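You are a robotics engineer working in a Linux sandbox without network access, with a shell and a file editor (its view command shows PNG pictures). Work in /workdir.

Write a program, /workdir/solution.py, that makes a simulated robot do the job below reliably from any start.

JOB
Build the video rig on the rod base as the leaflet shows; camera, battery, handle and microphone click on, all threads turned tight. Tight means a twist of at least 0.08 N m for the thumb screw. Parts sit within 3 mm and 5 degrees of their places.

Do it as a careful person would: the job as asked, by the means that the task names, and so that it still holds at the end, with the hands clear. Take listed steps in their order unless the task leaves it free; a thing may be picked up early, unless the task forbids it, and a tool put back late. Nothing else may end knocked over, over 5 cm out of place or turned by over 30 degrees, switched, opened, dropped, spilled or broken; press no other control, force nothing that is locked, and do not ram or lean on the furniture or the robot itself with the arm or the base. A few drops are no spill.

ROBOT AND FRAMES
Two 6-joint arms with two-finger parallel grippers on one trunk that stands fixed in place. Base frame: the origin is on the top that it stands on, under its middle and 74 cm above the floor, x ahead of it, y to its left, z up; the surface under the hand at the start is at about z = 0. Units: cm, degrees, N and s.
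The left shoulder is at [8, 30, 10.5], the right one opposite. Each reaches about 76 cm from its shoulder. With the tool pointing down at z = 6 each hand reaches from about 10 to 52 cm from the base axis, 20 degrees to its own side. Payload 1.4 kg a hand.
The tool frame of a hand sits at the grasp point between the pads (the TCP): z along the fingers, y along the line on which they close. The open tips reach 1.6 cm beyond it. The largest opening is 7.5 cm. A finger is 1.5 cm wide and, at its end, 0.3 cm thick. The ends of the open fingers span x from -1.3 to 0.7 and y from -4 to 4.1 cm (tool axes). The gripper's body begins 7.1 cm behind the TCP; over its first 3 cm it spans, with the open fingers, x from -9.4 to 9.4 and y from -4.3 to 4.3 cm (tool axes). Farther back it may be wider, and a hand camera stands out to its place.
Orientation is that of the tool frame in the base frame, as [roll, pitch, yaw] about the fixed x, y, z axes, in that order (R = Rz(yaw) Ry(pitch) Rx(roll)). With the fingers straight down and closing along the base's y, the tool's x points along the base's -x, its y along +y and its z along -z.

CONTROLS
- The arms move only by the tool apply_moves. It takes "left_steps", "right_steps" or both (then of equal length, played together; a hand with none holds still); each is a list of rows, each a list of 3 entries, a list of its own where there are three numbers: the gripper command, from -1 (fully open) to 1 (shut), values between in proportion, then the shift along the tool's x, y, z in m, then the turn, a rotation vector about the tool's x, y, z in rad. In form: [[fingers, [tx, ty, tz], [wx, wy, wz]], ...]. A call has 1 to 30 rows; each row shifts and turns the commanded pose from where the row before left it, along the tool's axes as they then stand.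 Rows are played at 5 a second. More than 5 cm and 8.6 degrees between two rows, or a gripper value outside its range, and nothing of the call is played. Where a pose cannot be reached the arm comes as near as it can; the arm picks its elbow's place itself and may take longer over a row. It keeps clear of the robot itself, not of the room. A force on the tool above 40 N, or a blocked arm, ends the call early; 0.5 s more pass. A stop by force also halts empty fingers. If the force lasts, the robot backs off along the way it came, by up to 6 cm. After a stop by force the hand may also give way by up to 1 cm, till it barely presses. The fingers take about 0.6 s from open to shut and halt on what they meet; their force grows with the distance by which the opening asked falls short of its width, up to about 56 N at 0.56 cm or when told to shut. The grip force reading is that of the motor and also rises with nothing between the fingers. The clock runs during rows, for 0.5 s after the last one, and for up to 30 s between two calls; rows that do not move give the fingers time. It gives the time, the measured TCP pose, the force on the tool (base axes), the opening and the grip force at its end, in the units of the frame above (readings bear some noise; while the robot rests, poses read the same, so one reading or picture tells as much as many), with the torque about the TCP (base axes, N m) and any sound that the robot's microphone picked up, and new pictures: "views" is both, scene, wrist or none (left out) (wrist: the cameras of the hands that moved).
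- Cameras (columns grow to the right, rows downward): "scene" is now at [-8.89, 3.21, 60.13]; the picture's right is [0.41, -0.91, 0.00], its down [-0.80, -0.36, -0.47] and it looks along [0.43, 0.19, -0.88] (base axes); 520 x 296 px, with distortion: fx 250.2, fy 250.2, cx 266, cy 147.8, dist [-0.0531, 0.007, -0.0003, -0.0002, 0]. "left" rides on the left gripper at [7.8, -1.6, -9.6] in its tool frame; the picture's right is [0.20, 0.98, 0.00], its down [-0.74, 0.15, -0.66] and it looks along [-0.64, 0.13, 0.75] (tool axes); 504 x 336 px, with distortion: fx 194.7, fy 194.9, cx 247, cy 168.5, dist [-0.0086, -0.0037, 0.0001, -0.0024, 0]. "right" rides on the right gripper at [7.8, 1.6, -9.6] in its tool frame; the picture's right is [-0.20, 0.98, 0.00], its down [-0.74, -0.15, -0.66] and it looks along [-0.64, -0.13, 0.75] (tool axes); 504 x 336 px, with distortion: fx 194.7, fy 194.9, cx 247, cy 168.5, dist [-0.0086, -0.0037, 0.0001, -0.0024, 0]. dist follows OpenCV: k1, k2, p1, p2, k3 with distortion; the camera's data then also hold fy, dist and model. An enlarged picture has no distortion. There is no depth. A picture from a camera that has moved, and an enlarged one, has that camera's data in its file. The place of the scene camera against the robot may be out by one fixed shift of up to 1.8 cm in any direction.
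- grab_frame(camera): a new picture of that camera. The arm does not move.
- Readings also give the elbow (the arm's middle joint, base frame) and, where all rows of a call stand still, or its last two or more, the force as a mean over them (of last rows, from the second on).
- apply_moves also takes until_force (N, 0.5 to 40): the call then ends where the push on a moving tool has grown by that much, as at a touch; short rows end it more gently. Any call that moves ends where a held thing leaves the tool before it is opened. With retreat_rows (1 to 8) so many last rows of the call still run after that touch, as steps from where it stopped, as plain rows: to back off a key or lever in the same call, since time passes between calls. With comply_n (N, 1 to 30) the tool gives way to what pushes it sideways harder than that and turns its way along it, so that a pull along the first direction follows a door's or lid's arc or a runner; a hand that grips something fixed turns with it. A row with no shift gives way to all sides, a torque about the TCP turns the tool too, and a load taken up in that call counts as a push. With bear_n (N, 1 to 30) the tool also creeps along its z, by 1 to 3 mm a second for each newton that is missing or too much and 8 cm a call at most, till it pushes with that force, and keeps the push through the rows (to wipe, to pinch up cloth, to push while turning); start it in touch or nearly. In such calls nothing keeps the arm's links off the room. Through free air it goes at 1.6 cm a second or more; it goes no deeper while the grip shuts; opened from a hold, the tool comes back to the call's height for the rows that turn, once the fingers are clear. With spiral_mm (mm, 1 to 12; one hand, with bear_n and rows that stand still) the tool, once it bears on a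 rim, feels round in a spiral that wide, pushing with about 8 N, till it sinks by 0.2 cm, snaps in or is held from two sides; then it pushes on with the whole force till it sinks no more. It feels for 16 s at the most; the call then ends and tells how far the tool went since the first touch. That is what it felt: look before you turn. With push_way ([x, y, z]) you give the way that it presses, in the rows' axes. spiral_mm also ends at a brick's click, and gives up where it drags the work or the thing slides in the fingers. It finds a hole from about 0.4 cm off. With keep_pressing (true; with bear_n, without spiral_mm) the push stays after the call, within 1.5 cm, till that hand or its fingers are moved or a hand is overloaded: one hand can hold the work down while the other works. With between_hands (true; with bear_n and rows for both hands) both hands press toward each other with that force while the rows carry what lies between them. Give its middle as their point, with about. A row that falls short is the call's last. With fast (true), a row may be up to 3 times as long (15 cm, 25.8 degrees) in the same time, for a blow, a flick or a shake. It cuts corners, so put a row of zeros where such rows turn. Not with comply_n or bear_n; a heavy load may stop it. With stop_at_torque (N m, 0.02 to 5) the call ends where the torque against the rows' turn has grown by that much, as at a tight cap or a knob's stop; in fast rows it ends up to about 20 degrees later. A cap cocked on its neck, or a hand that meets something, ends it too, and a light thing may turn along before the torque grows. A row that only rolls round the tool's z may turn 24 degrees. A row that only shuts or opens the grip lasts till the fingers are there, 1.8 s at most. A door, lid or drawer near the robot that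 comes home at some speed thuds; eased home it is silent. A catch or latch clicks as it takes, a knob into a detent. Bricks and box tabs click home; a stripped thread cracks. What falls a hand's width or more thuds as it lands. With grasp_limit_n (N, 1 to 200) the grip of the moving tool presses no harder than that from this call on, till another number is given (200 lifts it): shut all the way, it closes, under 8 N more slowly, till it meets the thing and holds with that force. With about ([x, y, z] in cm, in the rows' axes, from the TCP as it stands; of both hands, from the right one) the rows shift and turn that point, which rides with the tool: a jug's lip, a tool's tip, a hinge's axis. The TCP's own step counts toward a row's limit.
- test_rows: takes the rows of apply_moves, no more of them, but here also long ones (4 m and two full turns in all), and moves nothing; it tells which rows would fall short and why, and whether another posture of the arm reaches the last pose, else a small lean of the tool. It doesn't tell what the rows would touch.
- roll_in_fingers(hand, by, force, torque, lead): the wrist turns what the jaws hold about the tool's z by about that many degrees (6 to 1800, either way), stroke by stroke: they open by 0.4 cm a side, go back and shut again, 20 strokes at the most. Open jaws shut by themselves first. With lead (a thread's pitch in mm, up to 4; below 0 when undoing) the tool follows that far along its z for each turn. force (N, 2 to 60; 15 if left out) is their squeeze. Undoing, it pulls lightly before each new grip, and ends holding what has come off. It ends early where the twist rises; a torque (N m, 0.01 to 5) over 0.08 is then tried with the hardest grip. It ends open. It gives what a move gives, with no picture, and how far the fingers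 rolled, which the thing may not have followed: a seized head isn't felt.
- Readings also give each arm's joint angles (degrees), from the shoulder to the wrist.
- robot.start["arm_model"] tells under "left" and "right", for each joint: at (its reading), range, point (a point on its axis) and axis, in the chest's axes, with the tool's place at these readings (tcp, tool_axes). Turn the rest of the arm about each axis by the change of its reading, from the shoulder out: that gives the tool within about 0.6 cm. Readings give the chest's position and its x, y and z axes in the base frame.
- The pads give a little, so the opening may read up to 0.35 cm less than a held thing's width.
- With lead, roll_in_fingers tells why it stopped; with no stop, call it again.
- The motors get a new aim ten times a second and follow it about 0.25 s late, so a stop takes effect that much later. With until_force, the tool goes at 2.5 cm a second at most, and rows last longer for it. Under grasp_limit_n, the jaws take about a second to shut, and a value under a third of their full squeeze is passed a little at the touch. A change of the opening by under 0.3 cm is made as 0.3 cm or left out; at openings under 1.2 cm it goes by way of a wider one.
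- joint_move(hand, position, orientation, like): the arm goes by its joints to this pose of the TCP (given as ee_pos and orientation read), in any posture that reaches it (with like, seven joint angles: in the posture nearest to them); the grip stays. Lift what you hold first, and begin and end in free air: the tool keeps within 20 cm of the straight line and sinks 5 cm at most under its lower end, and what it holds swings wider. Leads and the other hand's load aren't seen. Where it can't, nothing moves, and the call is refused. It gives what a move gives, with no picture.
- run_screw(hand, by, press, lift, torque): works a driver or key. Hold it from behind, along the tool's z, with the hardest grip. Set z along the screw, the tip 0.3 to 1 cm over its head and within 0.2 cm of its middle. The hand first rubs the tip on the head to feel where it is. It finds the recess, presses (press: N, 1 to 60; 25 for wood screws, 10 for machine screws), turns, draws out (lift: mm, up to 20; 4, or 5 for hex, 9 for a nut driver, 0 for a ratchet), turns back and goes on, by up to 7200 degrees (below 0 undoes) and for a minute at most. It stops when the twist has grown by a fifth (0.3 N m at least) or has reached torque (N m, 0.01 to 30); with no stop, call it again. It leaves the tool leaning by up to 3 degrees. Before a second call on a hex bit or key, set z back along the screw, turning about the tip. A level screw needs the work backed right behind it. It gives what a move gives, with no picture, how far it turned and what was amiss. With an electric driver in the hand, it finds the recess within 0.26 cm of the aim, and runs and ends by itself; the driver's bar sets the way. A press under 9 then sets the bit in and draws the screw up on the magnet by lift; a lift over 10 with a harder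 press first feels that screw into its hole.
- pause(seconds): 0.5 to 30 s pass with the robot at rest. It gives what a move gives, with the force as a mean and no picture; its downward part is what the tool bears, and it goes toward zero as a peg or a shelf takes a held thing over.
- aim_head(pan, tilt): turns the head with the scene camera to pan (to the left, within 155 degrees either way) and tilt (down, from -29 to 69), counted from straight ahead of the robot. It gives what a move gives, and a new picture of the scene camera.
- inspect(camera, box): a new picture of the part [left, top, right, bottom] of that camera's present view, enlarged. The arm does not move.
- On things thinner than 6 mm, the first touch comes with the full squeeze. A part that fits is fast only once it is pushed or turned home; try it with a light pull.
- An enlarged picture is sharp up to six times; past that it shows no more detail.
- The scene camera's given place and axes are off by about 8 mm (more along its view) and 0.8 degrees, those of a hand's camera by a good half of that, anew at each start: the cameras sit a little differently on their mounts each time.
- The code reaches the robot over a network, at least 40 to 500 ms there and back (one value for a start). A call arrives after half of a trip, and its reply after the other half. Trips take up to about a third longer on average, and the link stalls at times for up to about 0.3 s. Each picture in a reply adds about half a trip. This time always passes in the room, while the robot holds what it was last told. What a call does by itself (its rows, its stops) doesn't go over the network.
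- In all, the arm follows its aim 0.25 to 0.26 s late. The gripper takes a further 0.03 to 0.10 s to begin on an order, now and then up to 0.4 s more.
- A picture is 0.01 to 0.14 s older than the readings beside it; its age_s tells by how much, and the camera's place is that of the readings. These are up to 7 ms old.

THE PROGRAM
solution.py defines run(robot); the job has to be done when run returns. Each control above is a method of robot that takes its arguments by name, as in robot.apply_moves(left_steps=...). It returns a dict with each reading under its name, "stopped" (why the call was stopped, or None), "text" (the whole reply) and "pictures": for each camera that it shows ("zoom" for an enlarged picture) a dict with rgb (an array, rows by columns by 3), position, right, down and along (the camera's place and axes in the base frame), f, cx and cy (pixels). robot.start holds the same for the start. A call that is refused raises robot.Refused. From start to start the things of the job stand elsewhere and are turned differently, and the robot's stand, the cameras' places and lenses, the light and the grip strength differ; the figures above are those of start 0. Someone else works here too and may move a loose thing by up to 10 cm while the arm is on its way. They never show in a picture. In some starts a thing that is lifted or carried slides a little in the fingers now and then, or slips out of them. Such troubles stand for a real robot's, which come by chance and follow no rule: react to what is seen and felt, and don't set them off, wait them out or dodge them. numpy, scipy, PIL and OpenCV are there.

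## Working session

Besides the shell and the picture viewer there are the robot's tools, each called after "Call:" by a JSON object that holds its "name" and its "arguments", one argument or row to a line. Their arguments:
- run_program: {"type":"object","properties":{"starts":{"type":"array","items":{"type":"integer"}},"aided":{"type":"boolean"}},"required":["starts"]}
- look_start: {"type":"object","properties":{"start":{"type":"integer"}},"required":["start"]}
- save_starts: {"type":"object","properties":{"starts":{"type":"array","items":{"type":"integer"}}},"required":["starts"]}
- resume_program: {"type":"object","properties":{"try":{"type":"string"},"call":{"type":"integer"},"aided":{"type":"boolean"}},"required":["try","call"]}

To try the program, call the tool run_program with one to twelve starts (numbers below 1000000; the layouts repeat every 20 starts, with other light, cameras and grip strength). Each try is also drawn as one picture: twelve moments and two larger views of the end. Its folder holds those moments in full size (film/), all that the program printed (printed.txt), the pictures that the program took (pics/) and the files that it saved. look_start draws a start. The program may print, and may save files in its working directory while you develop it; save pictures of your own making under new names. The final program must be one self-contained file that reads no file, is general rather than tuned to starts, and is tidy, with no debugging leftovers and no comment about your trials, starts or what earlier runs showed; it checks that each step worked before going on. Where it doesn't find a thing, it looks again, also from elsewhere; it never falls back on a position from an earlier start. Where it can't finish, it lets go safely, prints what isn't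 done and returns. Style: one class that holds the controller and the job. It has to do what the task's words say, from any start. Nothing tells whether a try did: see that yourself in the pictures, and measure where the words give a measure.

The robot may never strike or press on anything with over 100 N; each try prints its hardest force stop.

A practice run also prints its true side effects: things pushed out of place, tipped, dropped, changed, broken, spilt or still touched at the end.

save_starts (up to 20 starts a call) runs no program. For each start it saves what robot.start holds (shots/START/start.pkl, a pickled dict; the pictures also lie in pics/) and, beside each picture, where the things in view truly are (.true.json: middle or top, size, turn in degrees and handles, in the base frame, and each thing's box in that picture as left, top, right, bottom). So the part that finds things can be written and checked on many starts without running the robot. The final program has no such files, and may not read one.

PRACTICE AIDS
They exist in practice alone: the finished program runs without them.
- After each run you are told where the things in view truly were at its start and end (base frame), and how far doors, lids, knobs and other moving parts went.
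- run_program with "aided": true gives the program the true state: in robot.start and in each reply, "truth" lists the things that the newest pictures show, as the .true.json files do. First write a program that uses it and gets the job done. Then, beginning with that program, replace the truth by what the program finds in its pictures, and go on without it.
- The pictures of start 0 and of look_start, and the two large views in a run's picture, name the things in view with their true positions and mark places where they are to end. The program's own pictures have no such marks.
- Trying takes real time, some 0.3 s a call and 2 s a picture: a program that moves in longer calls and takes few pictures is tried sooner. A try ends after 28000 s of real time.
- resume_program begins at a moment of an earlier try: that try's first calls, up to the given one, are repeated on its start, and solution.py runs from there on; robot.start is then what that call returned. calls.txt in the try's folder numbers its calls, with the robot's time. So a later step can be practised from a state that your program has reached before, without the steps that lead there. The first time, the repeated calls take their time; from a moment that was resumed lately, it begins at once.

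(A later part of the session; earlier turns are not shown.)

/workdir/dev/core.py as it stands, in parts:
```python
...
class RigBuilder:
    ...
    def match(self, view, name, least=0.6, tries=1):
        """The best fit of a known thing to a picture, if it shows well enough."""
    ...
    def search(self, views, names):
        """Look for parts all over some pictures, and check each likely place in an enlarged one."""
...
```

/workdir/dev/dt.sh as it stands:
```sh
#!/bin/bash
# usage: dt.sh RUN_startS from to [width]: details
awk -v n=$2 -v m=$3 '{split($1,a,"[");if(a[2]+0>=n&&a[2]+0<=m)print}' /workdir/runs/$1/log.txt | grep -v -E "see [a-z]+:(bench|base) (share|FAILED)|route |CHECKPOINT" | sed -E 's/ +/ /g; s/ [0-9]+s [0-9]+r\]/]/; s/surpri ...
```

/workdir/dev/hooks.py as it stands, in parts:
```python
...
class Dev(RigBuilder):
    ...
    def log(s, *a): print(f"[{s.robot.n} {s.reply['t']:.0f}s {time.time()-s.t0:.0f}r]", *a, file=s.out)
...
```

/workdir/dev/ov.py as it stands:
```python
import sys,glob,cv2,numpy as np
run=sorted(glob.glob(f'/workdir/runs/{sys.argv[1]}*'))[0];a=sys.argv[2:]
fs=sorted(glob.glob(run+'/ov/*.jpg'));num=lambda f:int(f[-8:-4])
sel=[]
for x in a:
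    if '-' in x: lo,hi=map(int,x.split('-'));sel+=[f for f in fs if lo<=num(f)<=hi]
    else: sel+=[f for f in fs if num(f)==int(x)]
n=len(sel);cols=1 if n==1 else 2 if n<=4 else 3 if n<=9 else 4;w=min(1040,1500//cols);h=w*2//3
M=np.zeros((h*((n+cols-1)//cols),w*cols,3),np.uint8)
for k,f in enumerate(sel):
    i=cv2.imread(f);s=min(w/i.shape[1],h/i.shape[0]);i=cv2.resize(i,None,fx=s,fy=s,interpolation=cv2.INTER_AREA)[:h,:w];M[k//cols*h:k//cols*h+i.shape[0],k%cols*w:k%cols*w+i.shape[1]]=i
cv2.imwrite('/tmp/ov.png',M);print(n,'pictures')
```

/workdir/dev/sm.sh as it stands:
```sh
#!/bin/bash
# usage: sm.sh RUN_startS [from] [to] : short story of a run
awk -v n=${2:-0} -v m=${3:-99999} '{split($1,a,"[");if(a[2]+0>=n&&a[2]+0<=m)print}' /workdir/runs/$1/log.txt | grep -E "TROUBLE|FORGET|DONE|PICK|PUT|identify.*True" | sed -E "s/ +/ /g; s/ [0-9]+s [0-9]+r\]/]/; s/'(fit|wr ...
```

```bash
cd /workdir/dev; for s in 2 4 5 8 9 11; do echo == $s; ./sm.sh 047_start$s 22 | grep -E "TROUBLE|FORGET" ; done; echo; for s in 0 2 4 5 6 8 9 11; do echo -n "$s: "; grep -E "DONE" ../runs/047_start$s/log.txt | sed -E 's/^\[([0-9]+) .*error ([0-9.]+).*/\1(\2)/' | tr '\n' ' '; echo; done
```

```text
== 2
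[528] TROUBLE a move was stopped: stopped in row 14 (left hand): the held thing left the tool;  ['hand_over', 'travel', 'glide', 'drive', 'play', 'pla
[529] FORGET camera
== 4
[540] TROUBLE the camera is not where it was ['pick', 'pick', 'seize']
== 5
[135] TROUBLE the rod 2 sticks ['put', 'put', 'finish', 'deepen']
[589] TROUBLE the camera is not where it was ['pick', 'pick', 'seize']
[617] FORGET camera
[669] TROUBLE a move was stopped: stopped in row 10 (left hand): the arm was blocked;  ['put', 'put', 'present', 'line_up', 'settle', 'settle', 'shake
[674] TROUBLE IN RECOVER a move was stopped: stopped in row 5 (left hand): the arm was blocked; 
[686] TROUBLE a move was stopped: stopped in row 10 (left hand): the arm was blocked;  ['put', 'put', 'present', 'line_up', 'settle', 'settle', 'shake
== 8
[569] TROUBLE a move was stopped: stopped in row 10 (right hand): the held thing left the tool;  ['pick', 'pick', 'slide', 'drive', 'play', 'play']
[570] TROUBLE IN RECOVER a move was stopped: stopped in row 1 (right hand): the held thing left the tool; 
[571] FORGET camera
[836] TROUBLE the green filter sticks ['put', 'put', 'finish', 'deepen']
[914] TROUBLE the green filter sticks ['adjust', 'finish', 'deepen']
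[919] TROUBLE IN RECOVER out of the left arm's reach
[994] TROUBLE out of the left arm's reach ['put', 'put', 'finish', 'deepen', 'advance', 'advance', 'line']
[999] TROUBLE IN RECOVER out of the left arm's reach
[1166] TROUBLE the orange filter sticks ['put', 'put', 'finish', 'deepen']
[1244] TROUBLE the orange filter sticks ['adjust', 'finish', 'deepen']
[1249] TROUBLE IN RECOVER out of the left arm's reach
[1341] TROUBLE the orange filter sticks ['put', 'put', 'finish', 'deepen']
[1346] TROUBLE IN RECOVER out of the left arm's reach
[1438] TROUBLE the orange filter sticks ['put', 'put', 'finish', 'deepen']
[1443] TROUBLE IN RECOVER out of the left arm's reach
[1582] TROUBLE the fingers did not close on the battery ['hand_over', 'pick', 'pick', 'seize']
[1611] TROUBLE the fingers did not close on the battery ['hand_over', 'pick', 'pick', 'seize']
== 9
[67] TROUBLE a move was stopped: stopped in row 7 (left hand): the held thing left the tool;  ['pick', 'pick', 'slide', 'drive', 'play', 'play']
[68] FORGET rod 2
[548] TROUBLE a move was stopped: stopped in row 3 (right hand): the force on the tool passed its limit at 40 N (the readings are from after the stop)
[615] TROUBLE a move was stopped: stopped in row 14 (right hand): the held thing left the tool;  ['put', 'put', 'present', 'travel', 'glide', 'drive',
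[616] FORGET hood
[828] TROUBLE the fingers did not close on the battery ['hand_over', 'pick', 'pick', 'seize']
== 11
[898] TROUBLE the orange filter sticks ['put', 'put', 'finish', 'deepen']
[977] TROUBLE the orange filter sticks ['adjust', 'finish', 'deepen']
[982] TROUBLE IN RECOVER out of the left arm's reach

0: 92(0.20) 134(0.34) 290(0.09) 447(0.09) 525(0.22) 604(0.14) 653(0.46) 697(0.48) 741(0.47) 798(0.10) 877(0.18) 963(0.33) 1030(0.68) 1048(0.45) 1150(0.98) 
2: 99(0.20) 144(0.28) 301(0.17) 457(0.40) 506(0.25) 610(0.23) 667(0.19) 710(0.60) 754(0.38) 834(0.13) 892(0.26) 1016(0.50) 
4: 124(0.30) 167(0.33) 299(0.30) 479(0.10) 530(0.42) 668(0.22) 739(0.23) 781(0.31) 825(0.27) 881(0.12) 954(0.11) 1080(0.42) 
5: 161(0.40) 234(0.36) 381(0.26) 535(0.19) 581(0.32) 764(0.19) 817(0.55) 861(0.46) 904(0.41) 986(0.08) 1042(0.25) 1126(0.41) 1157(0.25) 1189(0.39) 
6: 144(0.22) 217(0.18) 358(0.08) 480(0.48) 532(0.23) 648(0.21) 704(0.21) 748(0.22) 795(0.21) 880(0.15) 962(0.15) 1046(0.34) 
8: 149(0.30) 193(0.41) 386(0.28) 504(0.28) 553(0.41) 652(0.12) 722(0.36) 1062(0.12) 1547(0.48) 1725(0.10) 1781(0.19) 1858(0.54) 
9: 124(0.37) 170(0.29) 296(0.37) 406(0.33) 452(0.17) 532(0.15) 698(0.19) 742(0.20) 792(0.24) 901(0.17) 982(0.27) 1041(0.28) 
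11: 121(0.65) 238(0.14) 368(0.11) 526(0.09) 583(0.51) 665(0.12) 748(0.18) 794(0.15) 1014(0.26) 1077(0.13) 1137(0.19) 1261(0.40) 
```

```bash
cd /workdir/dev; ./dt.sh 047_start12 186 249 150 | grep -E "advance|resync|ACROSS" | cut -c1-150; python3 ov.py 047_start12 246-248 292 293 304 315-317 
```

```text
[187] advance to 4.85 got 5.39 lag [-0.26 0.21 -0.22 -0.84 0.65 -0.12] F [0.9, 2.4, -0.4] side [-0.04 -0.02 0.07] [1.11 -0. 0.27]
[194] advance to 4.85 got 5.37 lag [-0.25 -0.09 -0.02 -1.11 0.51 -0.04] F [-0.2, 1.4, 0.1] side [-0.18 -0.02 0.24] [1.29 0.29 0.31]
[199] ACROSS rod 1
[212] advance to 4.85 got 5.34 lag [-0.16 0.13 -0.17 -1. 0.39 0.04] F [0.3, 1.8, -1.1] side [-0.01 -0.01 0.24] [1.04 0.27 0.29]
[221] advance to 4.85 got 5.30 lag [-0.23 0.05 -0.06 -0.89 0.54 0.05] F [-0.1, 1.5, -0.6] side [-0.2 -0.01 0.11] [1.01 0.05 0.32]
[226] resync left rod 1 [-1.13 -0.41 -0.28 0.17 0.39 0.25]
[227] resync left rod 1 [-0.16 -0.15 -0.15 0.18 1.61 0.4]
[228] resync left rod 1 [-0.17 -0.09 -0.14 0.21 1.42 0.24]
[232] advance to 4.85 got 5.67 lag [-0.48 0.06 -0.16 -1.84 0.38 -0.04] F [-8.8, -1.3, 6.3] side [-0.21 -0.02 0.5] [1.81 0.82 0.51]
[243] advance to 4.85 got 6.10 lag [-0.81 0.24 0.14 -3.07 1.87 0.47] F [-13.0, 2.8, 19.2] side [0.16 -0.03 0.79] [3.04 -0.17 0.97]
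[248] resync left rod 1 [-0.08 -0.3 -0.62 1.43 -0.7 -0.04]
8 pictures
```

View /tmp/ov.png

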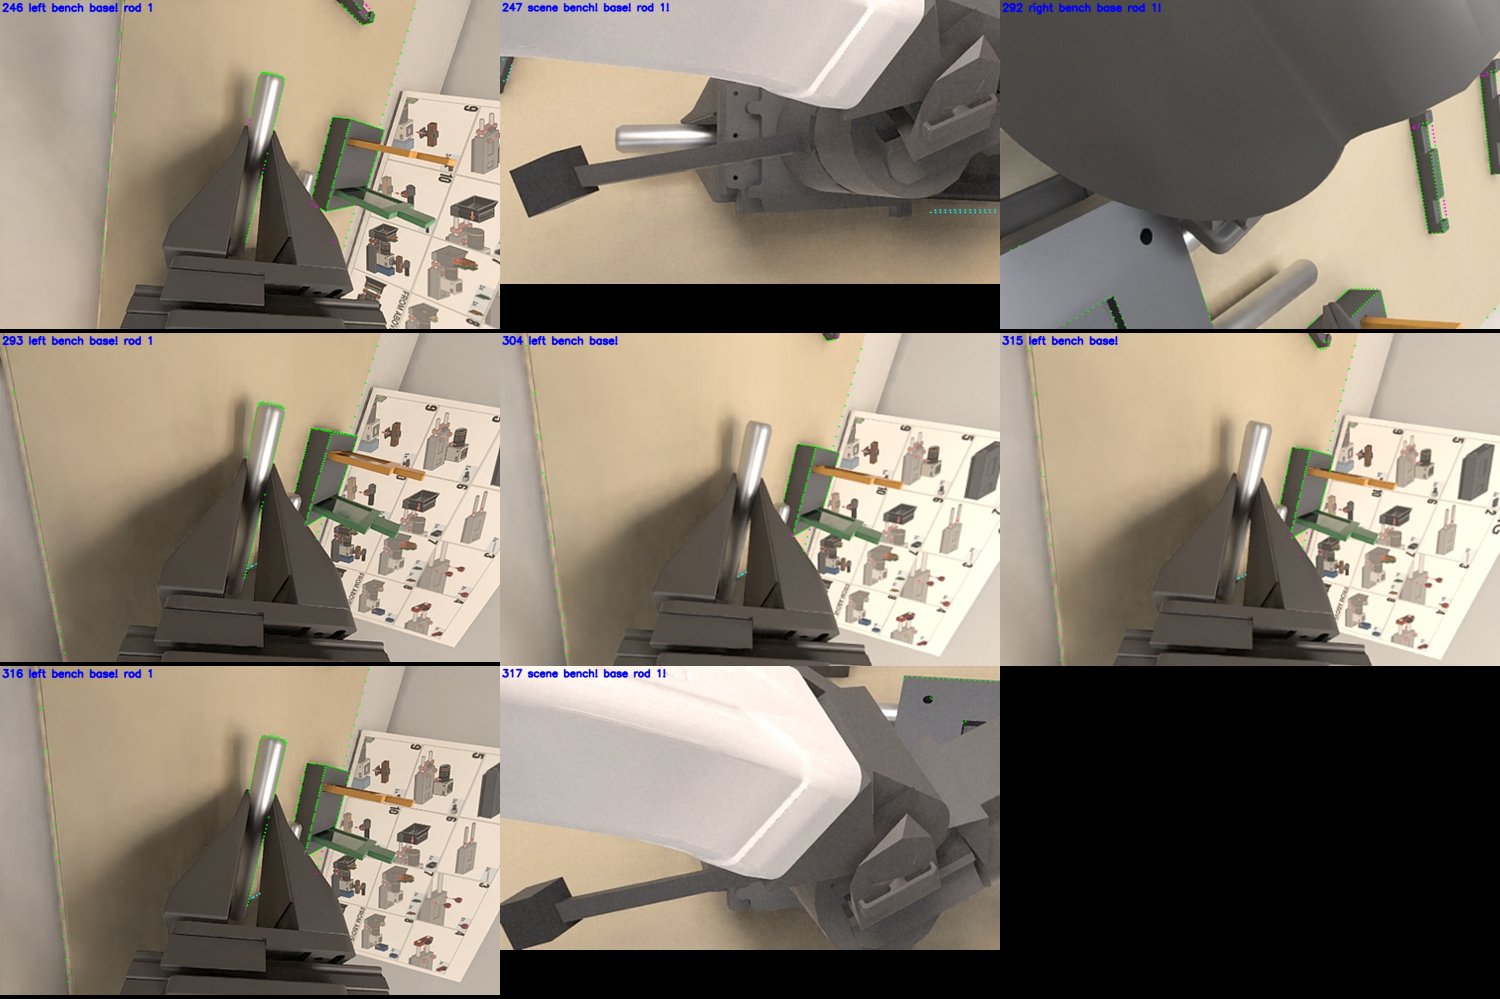

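View /workdir/runs/047_start12/film.png

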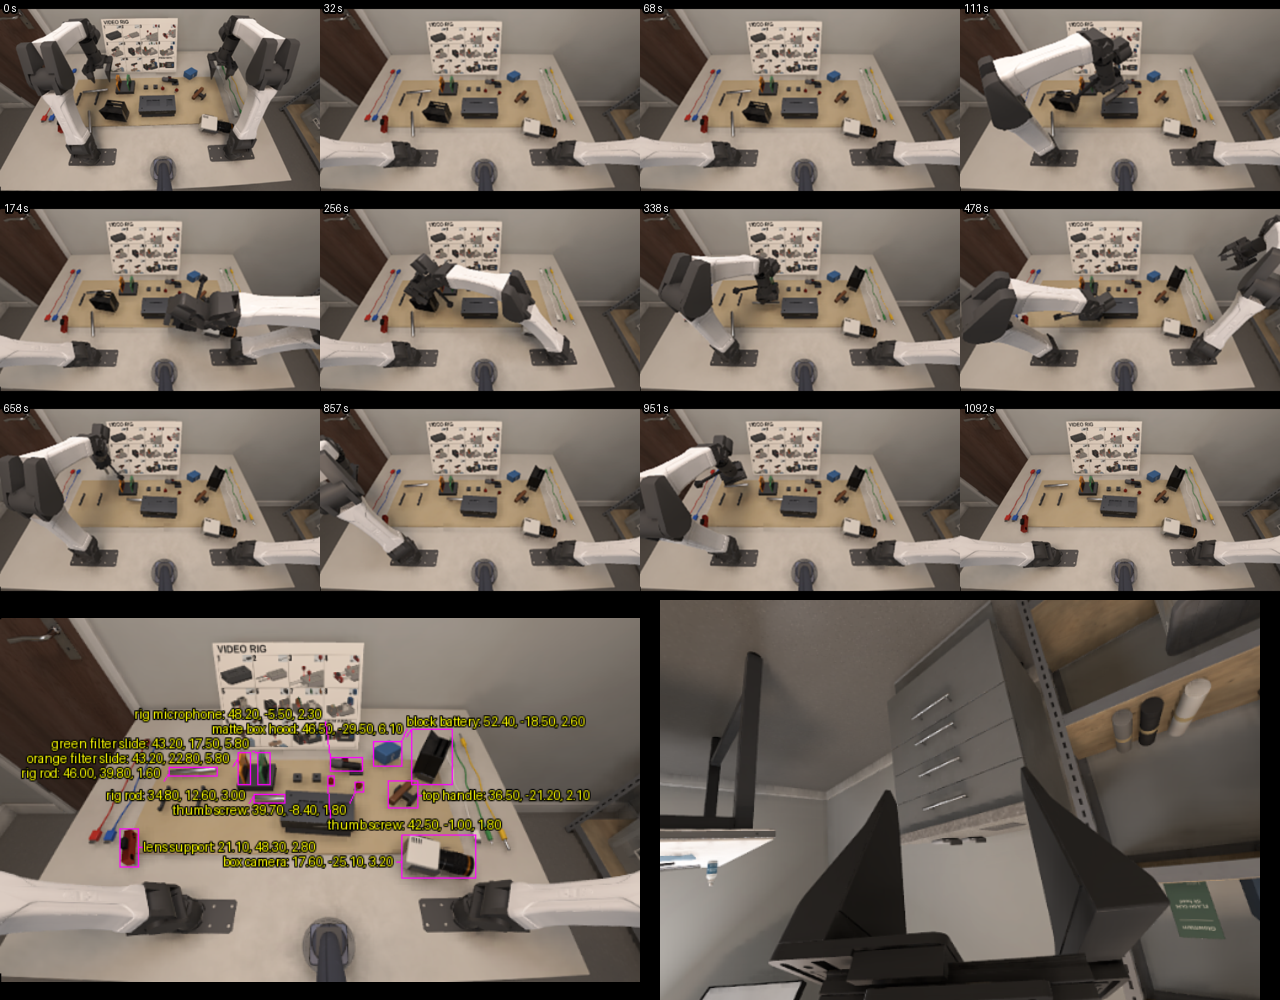

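```bash
cd /workdir/dev; ./dt.sh 047_start8 738 800 175 | grep -E "advance|PUT|see.*(green|hood)|play.*limit" | cut -c1-160 | head -48; python3 ov.py 047_start8 764-767 782-784
```

```text
[738] play left 1 {'grasp_limit_n': 200} lag [0.02 -0.07 -0.06 0.05 -0. -0.09] F [0.6, -0.6, 0.4] w 0.53 []
[742] see left:green filter share 0.91 n 311 sur 0.4 moved 0.09cm 0.9deg colour 0.92
[742] see scene:green filter FAILED n 18
[742] PUT green filter left green filter [0.03 14.61 4.52 -0.01 -0.01 -0.]
[746] see left:hood share 0.93 n 375 sur 3.3 moved 0.06cm 0.6deg colour 0.93
[746] see scene:hood share 1.02 n 89 sur 2.2 moved 0.05cm 0.5deg colour 0.91
[746] see left:green filter share 0.92 n 311 sur 0.2 moved 0.06cm 1.2deg colour 0.91
[746] see scene:green filter share 0.93 n 137 sur 2.5 moved 0.06cm 1.2deg colour 0.55
[750] see left:hood share 0.93 n 375 sur 1.7 moved 0.01cm 0.2deg colour 0.92
[750] see scene:hood share 1.00 n 102 sur 1.4 moved 0.01cm 0.2deg colour 0.89
[750] see left:green filter share 0.92 n 311 sur 1.1 moved 0.05cm 0.8deg colour 0.92
[750] see scene:green filter share 0.94 n 151 sur 1.2 moved 0.05cm 0.8deg colour 0.89
[753] advance to 6.35 got 6.77 lag [-0.2 0.26 0.47 0.09 -0.09 -0.27] F [-0.2, 0.1, 1.0] side [0.21 0.06 -0.01] [-0.55 -0.48 0.05]
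[757] see left:hood share 0.93 n 378 sur 3.5 moved 0.12cm 0.4deg colour 0.94
[757] see scene:hood share 1.00 n 119 sur 3.7 moved 0.11cm 0.4deg colour 0.91
[757] see left:green filter share 0.93 n 311 sur 1.1 moved 0.09cm 1.3deg colour 0.92
[757] see scene:green filter share 0.95 n 171 sur 0.5 moved 0.09cm 1.3deg colour 0.93
[763] advance to 6.35 got 6.70 lag [0.06 0.52 0.01 0.27 0.12 -0.12] F [0.3, -0.7, 0.8] side [-0. -0.01 -0.] [-0.48 -0.6 -0.18]
[764] play left 1 {'grasp_limit_n': 6} lag [-0.14 0.5 0.05 0.22 0.07 -0.15] F [-0.8, 0.6, 0.3] w 0.59 []
[765] advance to 5.41 got 6.52 lag [-0.01 1.16 0.65 0.34 0.78 -0.27] F [0.2, 0.6, 4.1] side [0.25 0.06 -0.02] [-1.05 -1.93 0.07]
[769] see left:hood share 0.92 n 366 sur 2.4 moved 0.09cm 0.2deg colour 0.94
[769] see scene:hood share 0.97 n 143 sur 1.6 moved 0.08cm 0.2deg colour 0.92
[769] see left:green filter share 0.91 n 289 sur 1.1 moved 0.06cm 0.6deg colour 0.94
[769] see scene:green filter share 0.93 n 186 sur 1.5 moved 0.06cm 0.6deg colour 0.94
[770] advance to 6.40 got 6.59 lag [-0.07 0.31 -0.17 0.61 0.29 0.05] F [-0.1, 0.2, -0.2] side [0.21 0.02 -0.01] [-0.43 -0.68 0.29]
[771] advance to 5.29 got 6.37 lag [0.08 0.87 0.79 0.48 1.09 -0.15] F [-1.5, 0.2, 2.2] side [0.34 -0.06 -0.02] [-0.92 -2.14 0.14]
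[775] see left:hood share 0.93 n 365 sur 6.6 moved 0.14cm 0.3deg colour 0.93
[775] see scene:hood share 0.98 n 153 sur 2.6 moved 0.13cm 0.3deg colour 0.92
[775] see left:green filter share 0.91 n 287 sur 0.3 moved 0.09cm 0.2deg colour 0.95
[775] see scene:green filter share 0.90 n 190 sur 1.6 moved 0.09cm 0.2deg colour 0.95
[776] advance to 6.40 got 6.60 lag [-0.01 0.16 0.17 -0.04 -0.05 -0.05] F [0.2, 1.1, -1.2] side [0.02 0.02 -0.] [-0.24 -0.15 -0.06]
[777] advance to 5.30 got 6.38 lag [-0.07 1.12 0.61 0.42 0.69 -0.34] F [-1.0, 0.3, 3.4] side [0.3 0.09 -0.03] [-1.05 -1.86 0.09]
[781] see left:hood share 0.88 n 364 sur 5.1 moved 0.12cm 0.2deg colour 0.92
[781] see scene:hood share 0.96 n 140 sur 1.2 moved 0.11cm 0.2deg colour 0.93
[781] see left:green filter share 0.92 n 285 sur 0.2 moved 0.04cm 0.4deg colour 0.95
[781] see scene:green filter share 0.98 n 205 sur 2.1 moved 0.04cm 0.4deg colour 0.94
[782] advance to 6.40 got 6.54 lag [-0.04 0.09 -0.01 0.51 0.26 -0.25] F [-1.2, 1.0, -0.4] side [0.21 -0.03 -0.01] [-0.18 -0.57 -0.06]
[783] advance to 5.24 got 6.33 lag [-0.06 0.79 0.95 0.27 0.92 -0.29] F [-0.8, 1.7, 2.4] side [0.4 0.04 -0.03] [-0.85 -1.94 0.21]
[787] see left:hood share 0.93 n 366 sur 1.1 moved 0.02cm 0.0deg colour 0.92
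[787] see scene:hood share 0.99 n 132 sur 1.0 moved 0.02cm 0.0deg colour 0.92
[787] see left:green filter share 0.92 n 282 sur 0.3 moved 0.02cm 0.1deg colour 0.95
[787] see scene:green filter share 0.91 n 182 sur 1.2 moved 0.02cm 0.1deg colour 0.94
[788] advance to 6.40 got 6.56 lag [-0.05 -0.07 0.34 -0.06 0.12 -0.05] F [0.8, -0.6, 0.6] side [0.12 0.01 -0.] [-0.08 -0.21 0.06]
[789] advance to 5.26 got 6.36 lag [-0.05 0.5 1.42 -0.33 0.83 -0.3] F [-1.8, 1.4, 2.3] side [0.33 0.04 -0.02] [-0.59 -1.6 0.13]
[793] see left:hood share 0.93 n 374 sur 11.2 moved 0.18cm 0.3deg colour 0.94
[793] see scene:hood share 1.00 n 158 sur 2.1 moved 0.16cm 0.3deg colour 0.92
[793] see left:green filter share 0.92 n 285 sur 0.2 moved 0.03cm 0.4deg colour 0.95
[793] see scene:green filter share 0.95 n 176 sur 1.3 moved 0.04cm 0.4deg colour 0.94
1 pictures
```

View /tmp/ov.png

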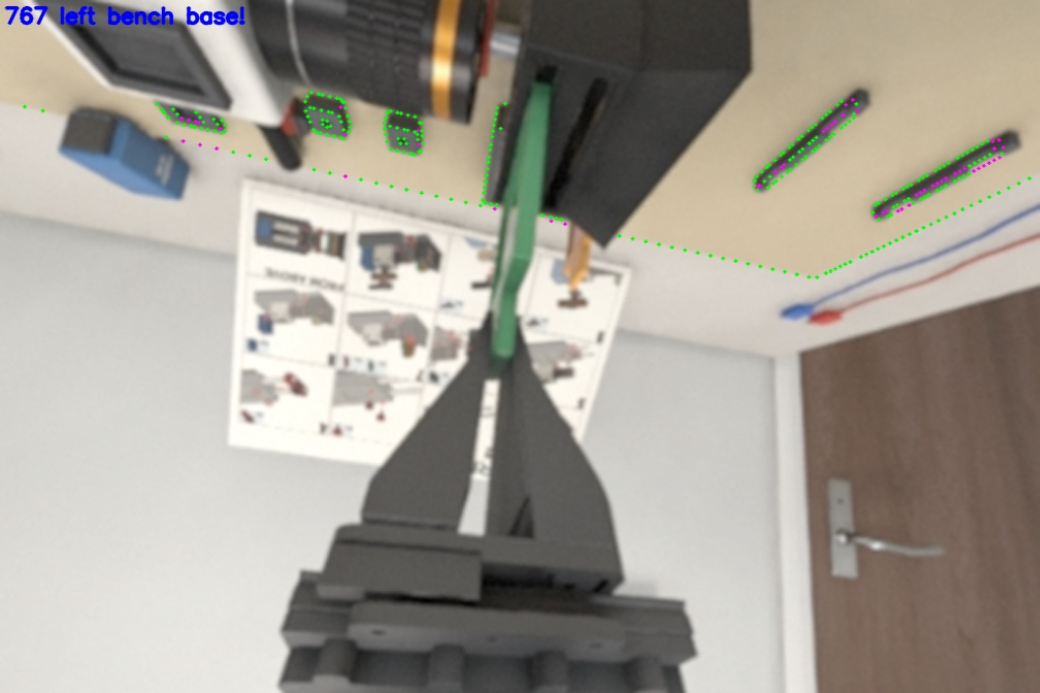

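```bash
cd /workdir/dev; python3 ov.py 047_start8 768 769 1040-1052;  ./dt.sh 047_start8 1000 1062 175 | grep -E "advance|PUT|PICK|ACROSS" | cut -c1-160; python3 ov.py 047_start8 768 769
```

```text
7 pictures
[1006] PUT green filter left None [16.64 37.84 1.31 0.21 0.05 -2.61]
[1015] advance to -0.45 got -0.06 lag [-0.12 0.38 0.32 -0.5 -0.13 -0.11] F [0.6, 1.1, 1.7] side [-0.05 0.13 -0.] [-0.12 -0.17 0.07]
[1022] PICK green filter left w 0.6 grasp [0.48 -0. 8.87] [-0.79 0. -0.61]
[1037] PUT green filter left green filter [-0.25 14.51 4.65 -0.01 0.02 0.]
[1048] advance to 6.35 got 6.31 lag [-0.08 -0.17 0.17 -0.23 -0.16 0.23] F [-0.6, 0.8, -0.6] side [0.04 0.02 0.] [-0.06 0.22 0.18]
[1050] advance to 5.01 got 5.01 lag [-0.08 -0.29 0.4 -0.46 -0.16 0.13] F [0.0, -0.1, -1.0] side [0.04 0.02 0.] [0.12 0.28 0.13]
[1051] advance to 3.71 got 3.68 lag [-0.29 -0.24 0.34 -0.41 -0.34 -0.06] F [-1.1, -1.1, 0.9] side [0.12 0.12 0.] [0.18 0.39 0.19]
[1052] advance to 2.38 got 2.40 lag [-0.11 -0.1 0.26 -0.35 -0.29 0.19] F [-0.2, 0.5, -0.4] side [0.03 0.03 0.] [-0.12 0.3 0.13]
[1053] advance to 1.10 got 1.15 lag [-0.1 -0.06 0.24 -0.29 -0.12 -0.06] F [0.1, -2.2, 0.5] side [0.05 0.07 0.] [0.1 0.14 0.08]
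[1054] advance to 0.00 got 0.27 lag [-0.02 -0.12 0.72 -0.66 0.06 -0.01] F [-1.9, 1.0, 0.5] side [0.05 -0.04 -0.] [0.1 -0.01 0.07]
[1055] advance to -0.30 got 0.22 lag [0.15 0.22 0.76 -0.71 0.42 0.04] F [-0.6, 0.5, 1.5] side [-0.03 -0.09 -0.01] [-0.11 -0.42 -0.01]
2 pictures
```

View /tmp/ov.png

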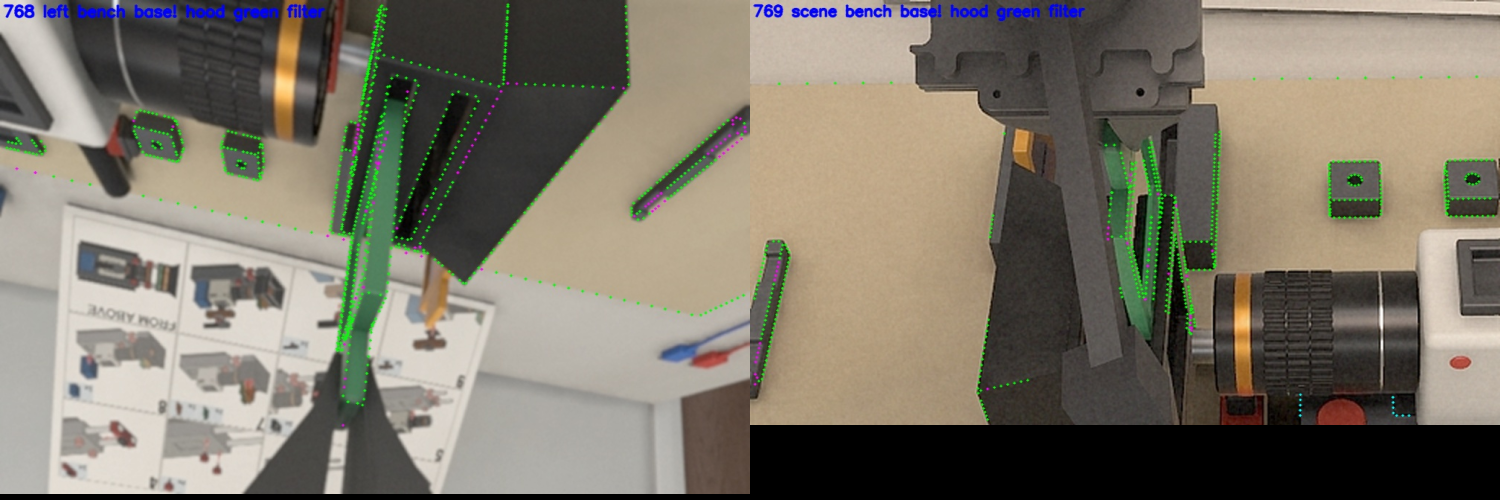

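```bash
cd /workdir/dev; cat > st.py <<'E'
import re,sys,glob,collections
D={'rod':5.5,'screw':.9,'support':7,'camera':.6,'hood':3.8,'green':7,'orange':7,'battery':.6,'handle':.6,'microphone':.6}
out=collections.defaultdict(list)
for f in sorted(glob.glob(f'/workdir/runs/{sys.argv[1]}_*/log.txt')):
    s=f.split('start')[1].split('/')[0];cur=None
    for l in open(f):
        m=re.match(r'\[(\d+) .*\] PUT (.*) (left|right) (.*?) \[',l)
        if m:
            k=next(k for k in D if k in m[2]);cur=None
            if m[4]!='None': cur=[s,m[1],0,0,[]];out[k].append(cur)
        m=re.search(r'advance to ([-\d.]+) got ([-\d.]+)',l)
        if m and cur:
            a,g=float(m[1]),float(m[2])
            if abs(a-(D[k]-.65))<.006: cur[2]+=1;cur[4].append(round(D[k]-g,2))
            elif g>a+.6 and a>=0: cur[3]+=1
for k,v in out.items(): print(k,' '.join(f'{c[0]}:{c[2]}'+(f's{c[3]}' if c[3] else '')+f'({c[4][-1] if c[4] else ""})' for c in v))
E
python3 st.py 047; ./dt.sh 047_start0 963 1150 175 | grep -E "advance|PUT|PICK|VERIFY|LEFT|DONE" | cut -c1-170; ./dt.sh 047_start0 640 745 175 | grep -E "LEFT|DONE" | cut -c1-170
```

```text
rod 0:1(0.52) 0:1(0.33) 1:1(0.65) 10:1(0.57) 11:1s1(0.48) 11:1s3(0.31) 12:1(0.74) 12:9(-0.6) 12:4(-0.27) 2:1s1(0.32) 2:1(0.67) 4:1(0.64) 4:1(0.48) 5:1s11(0.49) 5:1(0.63) 6:4s1(0.46) 6:1(0.5) 7:3s3(0.71) 7:1s6(0.42) 8:3(0.37) 8:1(0.45) 9:1s1(0.4) 9:1(0.46)
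screw 0:1(0.36) 0:1(0.35) 11:1(0.44) 11:1(0.47) 2:1(0.44) 2:1(0.41) 4:3(0.31) 4:1(0.31) 5:3(0.41) 5:1(0.43) 6:1(0.37) 6:1(0.37) 8:1(0.47) 8:1(0.37) 9:1(0.43) 9:1(0.44)
support 0:1(0.67) 11:1(0.52) 2:1(0.48) 4:1(0.52) 5:1(0.7) 6:1(0.4) 8:1(0.46) 9:1(0.52)
camera 0:1(0.41) 11:1(0.41) 2:1(0.43) 4:1(0.41) 5:1(0.28) 6:1(0.44) 8:1(0.36) 9:1(0.43)
hood 0:1s1(0.31) 11:4(0.47) 2:2(0.51) 4:1(0.56) 5:1s1(0.41) 6:2(0.36) 8:1(0.46) 9:0() 9:3(0.62)
green 0:1(0.56) 11:1(0.56) 2:1(0.61) 4:1(0.6) 5:1(0.6) 6:1(0.54) 8:2s24(0.3) 8:1s9(0.38) 8:1(0.69) 9:1(0.68)
orange 0:1(0.59) 11:1s24(0.31) 11:1(0.73) 2:1(0.68) 4:1(0.62) 5:1(0.56) 6:1(0.77) 8:1s24(0.3) 8:1s12(0.39) 8:1s12(0.39) 8:1(0.64) 9:2(0.64)
battery 0:1(0.47) 11:2(0.52) 2:1(0.51) 4:1(0.45) 5:1(0.51) 6:1(0.54) 8:1(0.43) 9:1(0.17)
handle 0:1(0.43) 11:1(0.37) 2:1(0.37) 4:1(0.41) 5:1(0.41) 6:1(0.42) 8:1(0.44) 9:1(0.37)
microphone 0:1(0.37) 11:1(0.38) 2:1(0.38) 4:1(0.39) 5:1(0.38) 6:1(0.38) 8:1(0.3) 9:1(0.43)
[963] DONE microphone microphone error 0.33 [([25.0, 7.2, 19.1], -89.0, 0)]
[969] VERIFY hood True [-0.05 13.69 1.78 -0.02 0.01 -0.01] error 0.55 [([25.1, 23.9, 6.8], -91.0, 1)]
[977] VERIFY green filter True [0.18 15.22 4.94 0.1 -0.03 -0.06] error 1.54 [([25.1, 21.6, 9.3], -91.0, 1)]
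[987] VERIFY orange filter True [0.12 16.8 4.77 0.05 0.01 -0.02] error 0.82 [([25.2, 23.5, 9.3], -91.0, 1)]
[1003] advance to 0.00 got 0.17 lag [0.03 0.09 0.2 -0.14 0.55 -0.2] F [-1.7, -0.1, 1.1] side [0.06 0.14 -0.01] [0.48 -0.37 0.03]
[1004] advance to -0.30 got 0.14 lag [0.02 0.38 0.59 -0.42 0.56 -0.08] F [0.1, -0.7, 3.6] side [0.06 0.13 -0.01] [0.24 -0.7 0.16]
[1011] LEFT green filter [0.11 14.91 4.8 0.01 0.01 -0.01] off [0.32 1.29] [([25.2, 21.8, 9.3], -91.0, 1)]
[1022] advance to 0.00 got 0.17 lag [0.1 0.01 0.33 -0.27 0.41 0.11] F [-1.3, -0.4, 0.8] side [0.02 0.03 -0.] [0.25 -0.22 0.1]
[1023] advance to -0.30 got 0.14 lag [-0.04 0.25 0.69 -0.43 0.25 -0.04] F [-0.5, 0.0, 2.4] side [0.08 0.07 -0.] [-0. -0.55 0.16]
[1030] LEFT green filter [0.09 14.92 4.7 0. 0.01 -0.01] off [0.25 1.23] [([25.2, 21.8, 9.3], -91.0, 1)]
[1030] DONE green filter green filter error 0.68 [([25.2, 21.8, 9.3], -91.0, 1)]
[1040] advance to 0.00 got 0.03 lag [0.25 0.17 -0.04 -0.12 0.12 0.13] F [0.7, 0.6, 0.2] side [-0.1 -0.08 0.] [0.05 -0.04 -0.22]
[1041] advance to -0.30 got -0.02 lag [0.14 0.42 0.28 -0.21 0.09 -0.03] F [1.1, -0.4, 3.3] side [-0.04 -0.07 -0.] [-0.08 -0.48 -0.26]
[1048] LEFT orange filter [0.21 16.76 4.62 0.02 -0. -0.03] off [0.26 2.22] [([25.1, 23.5, 9.3], -92.0, 1)]
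[1048] DONE orange filter orange filter error 0.45 [([25.1, 23.5, 9.3], -92.0, 1)]
[1054] VERIFY hood True [0. 13.77 1.7 -0.02 0. -0.03] error 0.73 [([25.1, 24.0, 6.8], -92.0, 1)]
[1062] VERIFY green filter True [0.24 15.22 4.75 0.05 -0.01 -0.04] error 1.08 [([25.1, 21.8, 9.3], -92.0, 1)]
[1072] VERIFY orange filter True [0.17 16.87 4.7 0.04 -0.01 -0.03] error 0.71 [([25.1, 23.5, 9.3], -92.0, 1)]
[1087] advance to 0.00 got 0.16 lag [-0.05 0.25 0.11 -0. 0.15 -0.09] F [1.2, 0.6, 0.7] side [0.05 0.07 -0.] [0.02 -0.38 0.09]
[1088] advance to -0.30 got 0.14 lag [-0.03 0.64 0.35 -0.05 0.38 -0.15] F [-1.2, 1.0, 1.4] side [0.1 0.1 -0.01] [-0.03 -0.98 0.11]
[1095] LEFT green filter [0.1 14.91 4.78 0.01 0. -0.03] off [0.28 1.49] [([25.1, 21.8, 9.3], -92.0, 1)]
[1105] advance to 0.00 got 0.17 lag [0.22 0.18 0.21 -0.22 0.46 -0.02] F [0.8, -0.6, 0.4] side [-0.02 0.01 -0.] [0.3 -0.33 -0.14]
[1106] advance to -0.30 got 0.15 lag [0.02 0.44 0.57 -0.31 0.21 -0.18] F [-0.6, -0.1, 2.6] side [0.05 0.03 -0.01] [-0.05 -0.71 -0.09]
[1113] LEFT green filter [0.08 14.97 4.83 0.01 0. -0.03] off [0.34 1.28] [([25.1, 21.9, 9.3], -92.0, 1)]
[1124] advance to 0.00 got 0.20 lag [-0.04 0.09 0.33 -0.22 0.24 -0.06] F [0.3, -0.4, 1.5] side [0.05 0.09 -0.] [0.14 -0.26 0.14]
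[1125] advance to -0.30 got 0.18 lag [0.15 0.44 0.61 -0.29 0.34 0.04] F [-0.7, -0.1, 3.0] side [0.05 -0.05 -0.01] [-0.08 -0.8 -0.08]
[1132] LEFT green filter [0.12 14.99 4.81 0.01 -0. -0.03] off [0.34 1.5] [([25.1, 21.9, 9.3], -92.0, 1)]
[1142] advance to 0.00 got 0.18 lag [0.18 0.07 0.29 -0.24 0.52 0.07] F [0.9, -1.4, 2.9] side [0.01 0.02 -0.] [0.33 -0.3 -0.]
[1143] advance to -0.30 got 0.17 lag [0.4 0.25 0.73 -0.4 0.55 0.02] F [0.0, 0.5, 3.7] side [0.05 -0.08 -0.] [0.17 -0.73 -0.24]
[1150] LEFT green filter [0.16 15. 4.78 0.01 0. -0.03] off [0.33 0.98] [([25.2, 21.9, 9.3], -92.0, 1)]
[1150] DONE green filter green filter error 0.98 [([25.2, 21.9, 9.3], -92.0, 1)]
[653] LEFT hood [0.03 13.69 1.67 -0.02 0.01 -0.01] off [0.11 0.56] [([25.1, 23.9, 6.8], -90.0, 1)]
[653] DONE hood hood error 0.46 [([25.1, 23.9, 6.8], -90.0, 1)]
[697] LEFT green filter [0.07 14.72 4.7 0.01 0. -0.01] off [0.2 1.55] [([25.0, 21.6, 9.3], -91.0, 1)]
[697] DONE green filter green filter error 0.48 [([25.0, 21.6, 9.3], -91.0, 1)]
[741] LEFT orange filter [0.08 16.6 4.65 0.02 0.01 -0.02] off [0.25 2.05] [([25.2, 23.4, 9.3], -91.0, 1)]
[741] DONE orange filter orange filter error 0.47 [([25.2, 23.4, 9.3], -91.0, 1)]
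```

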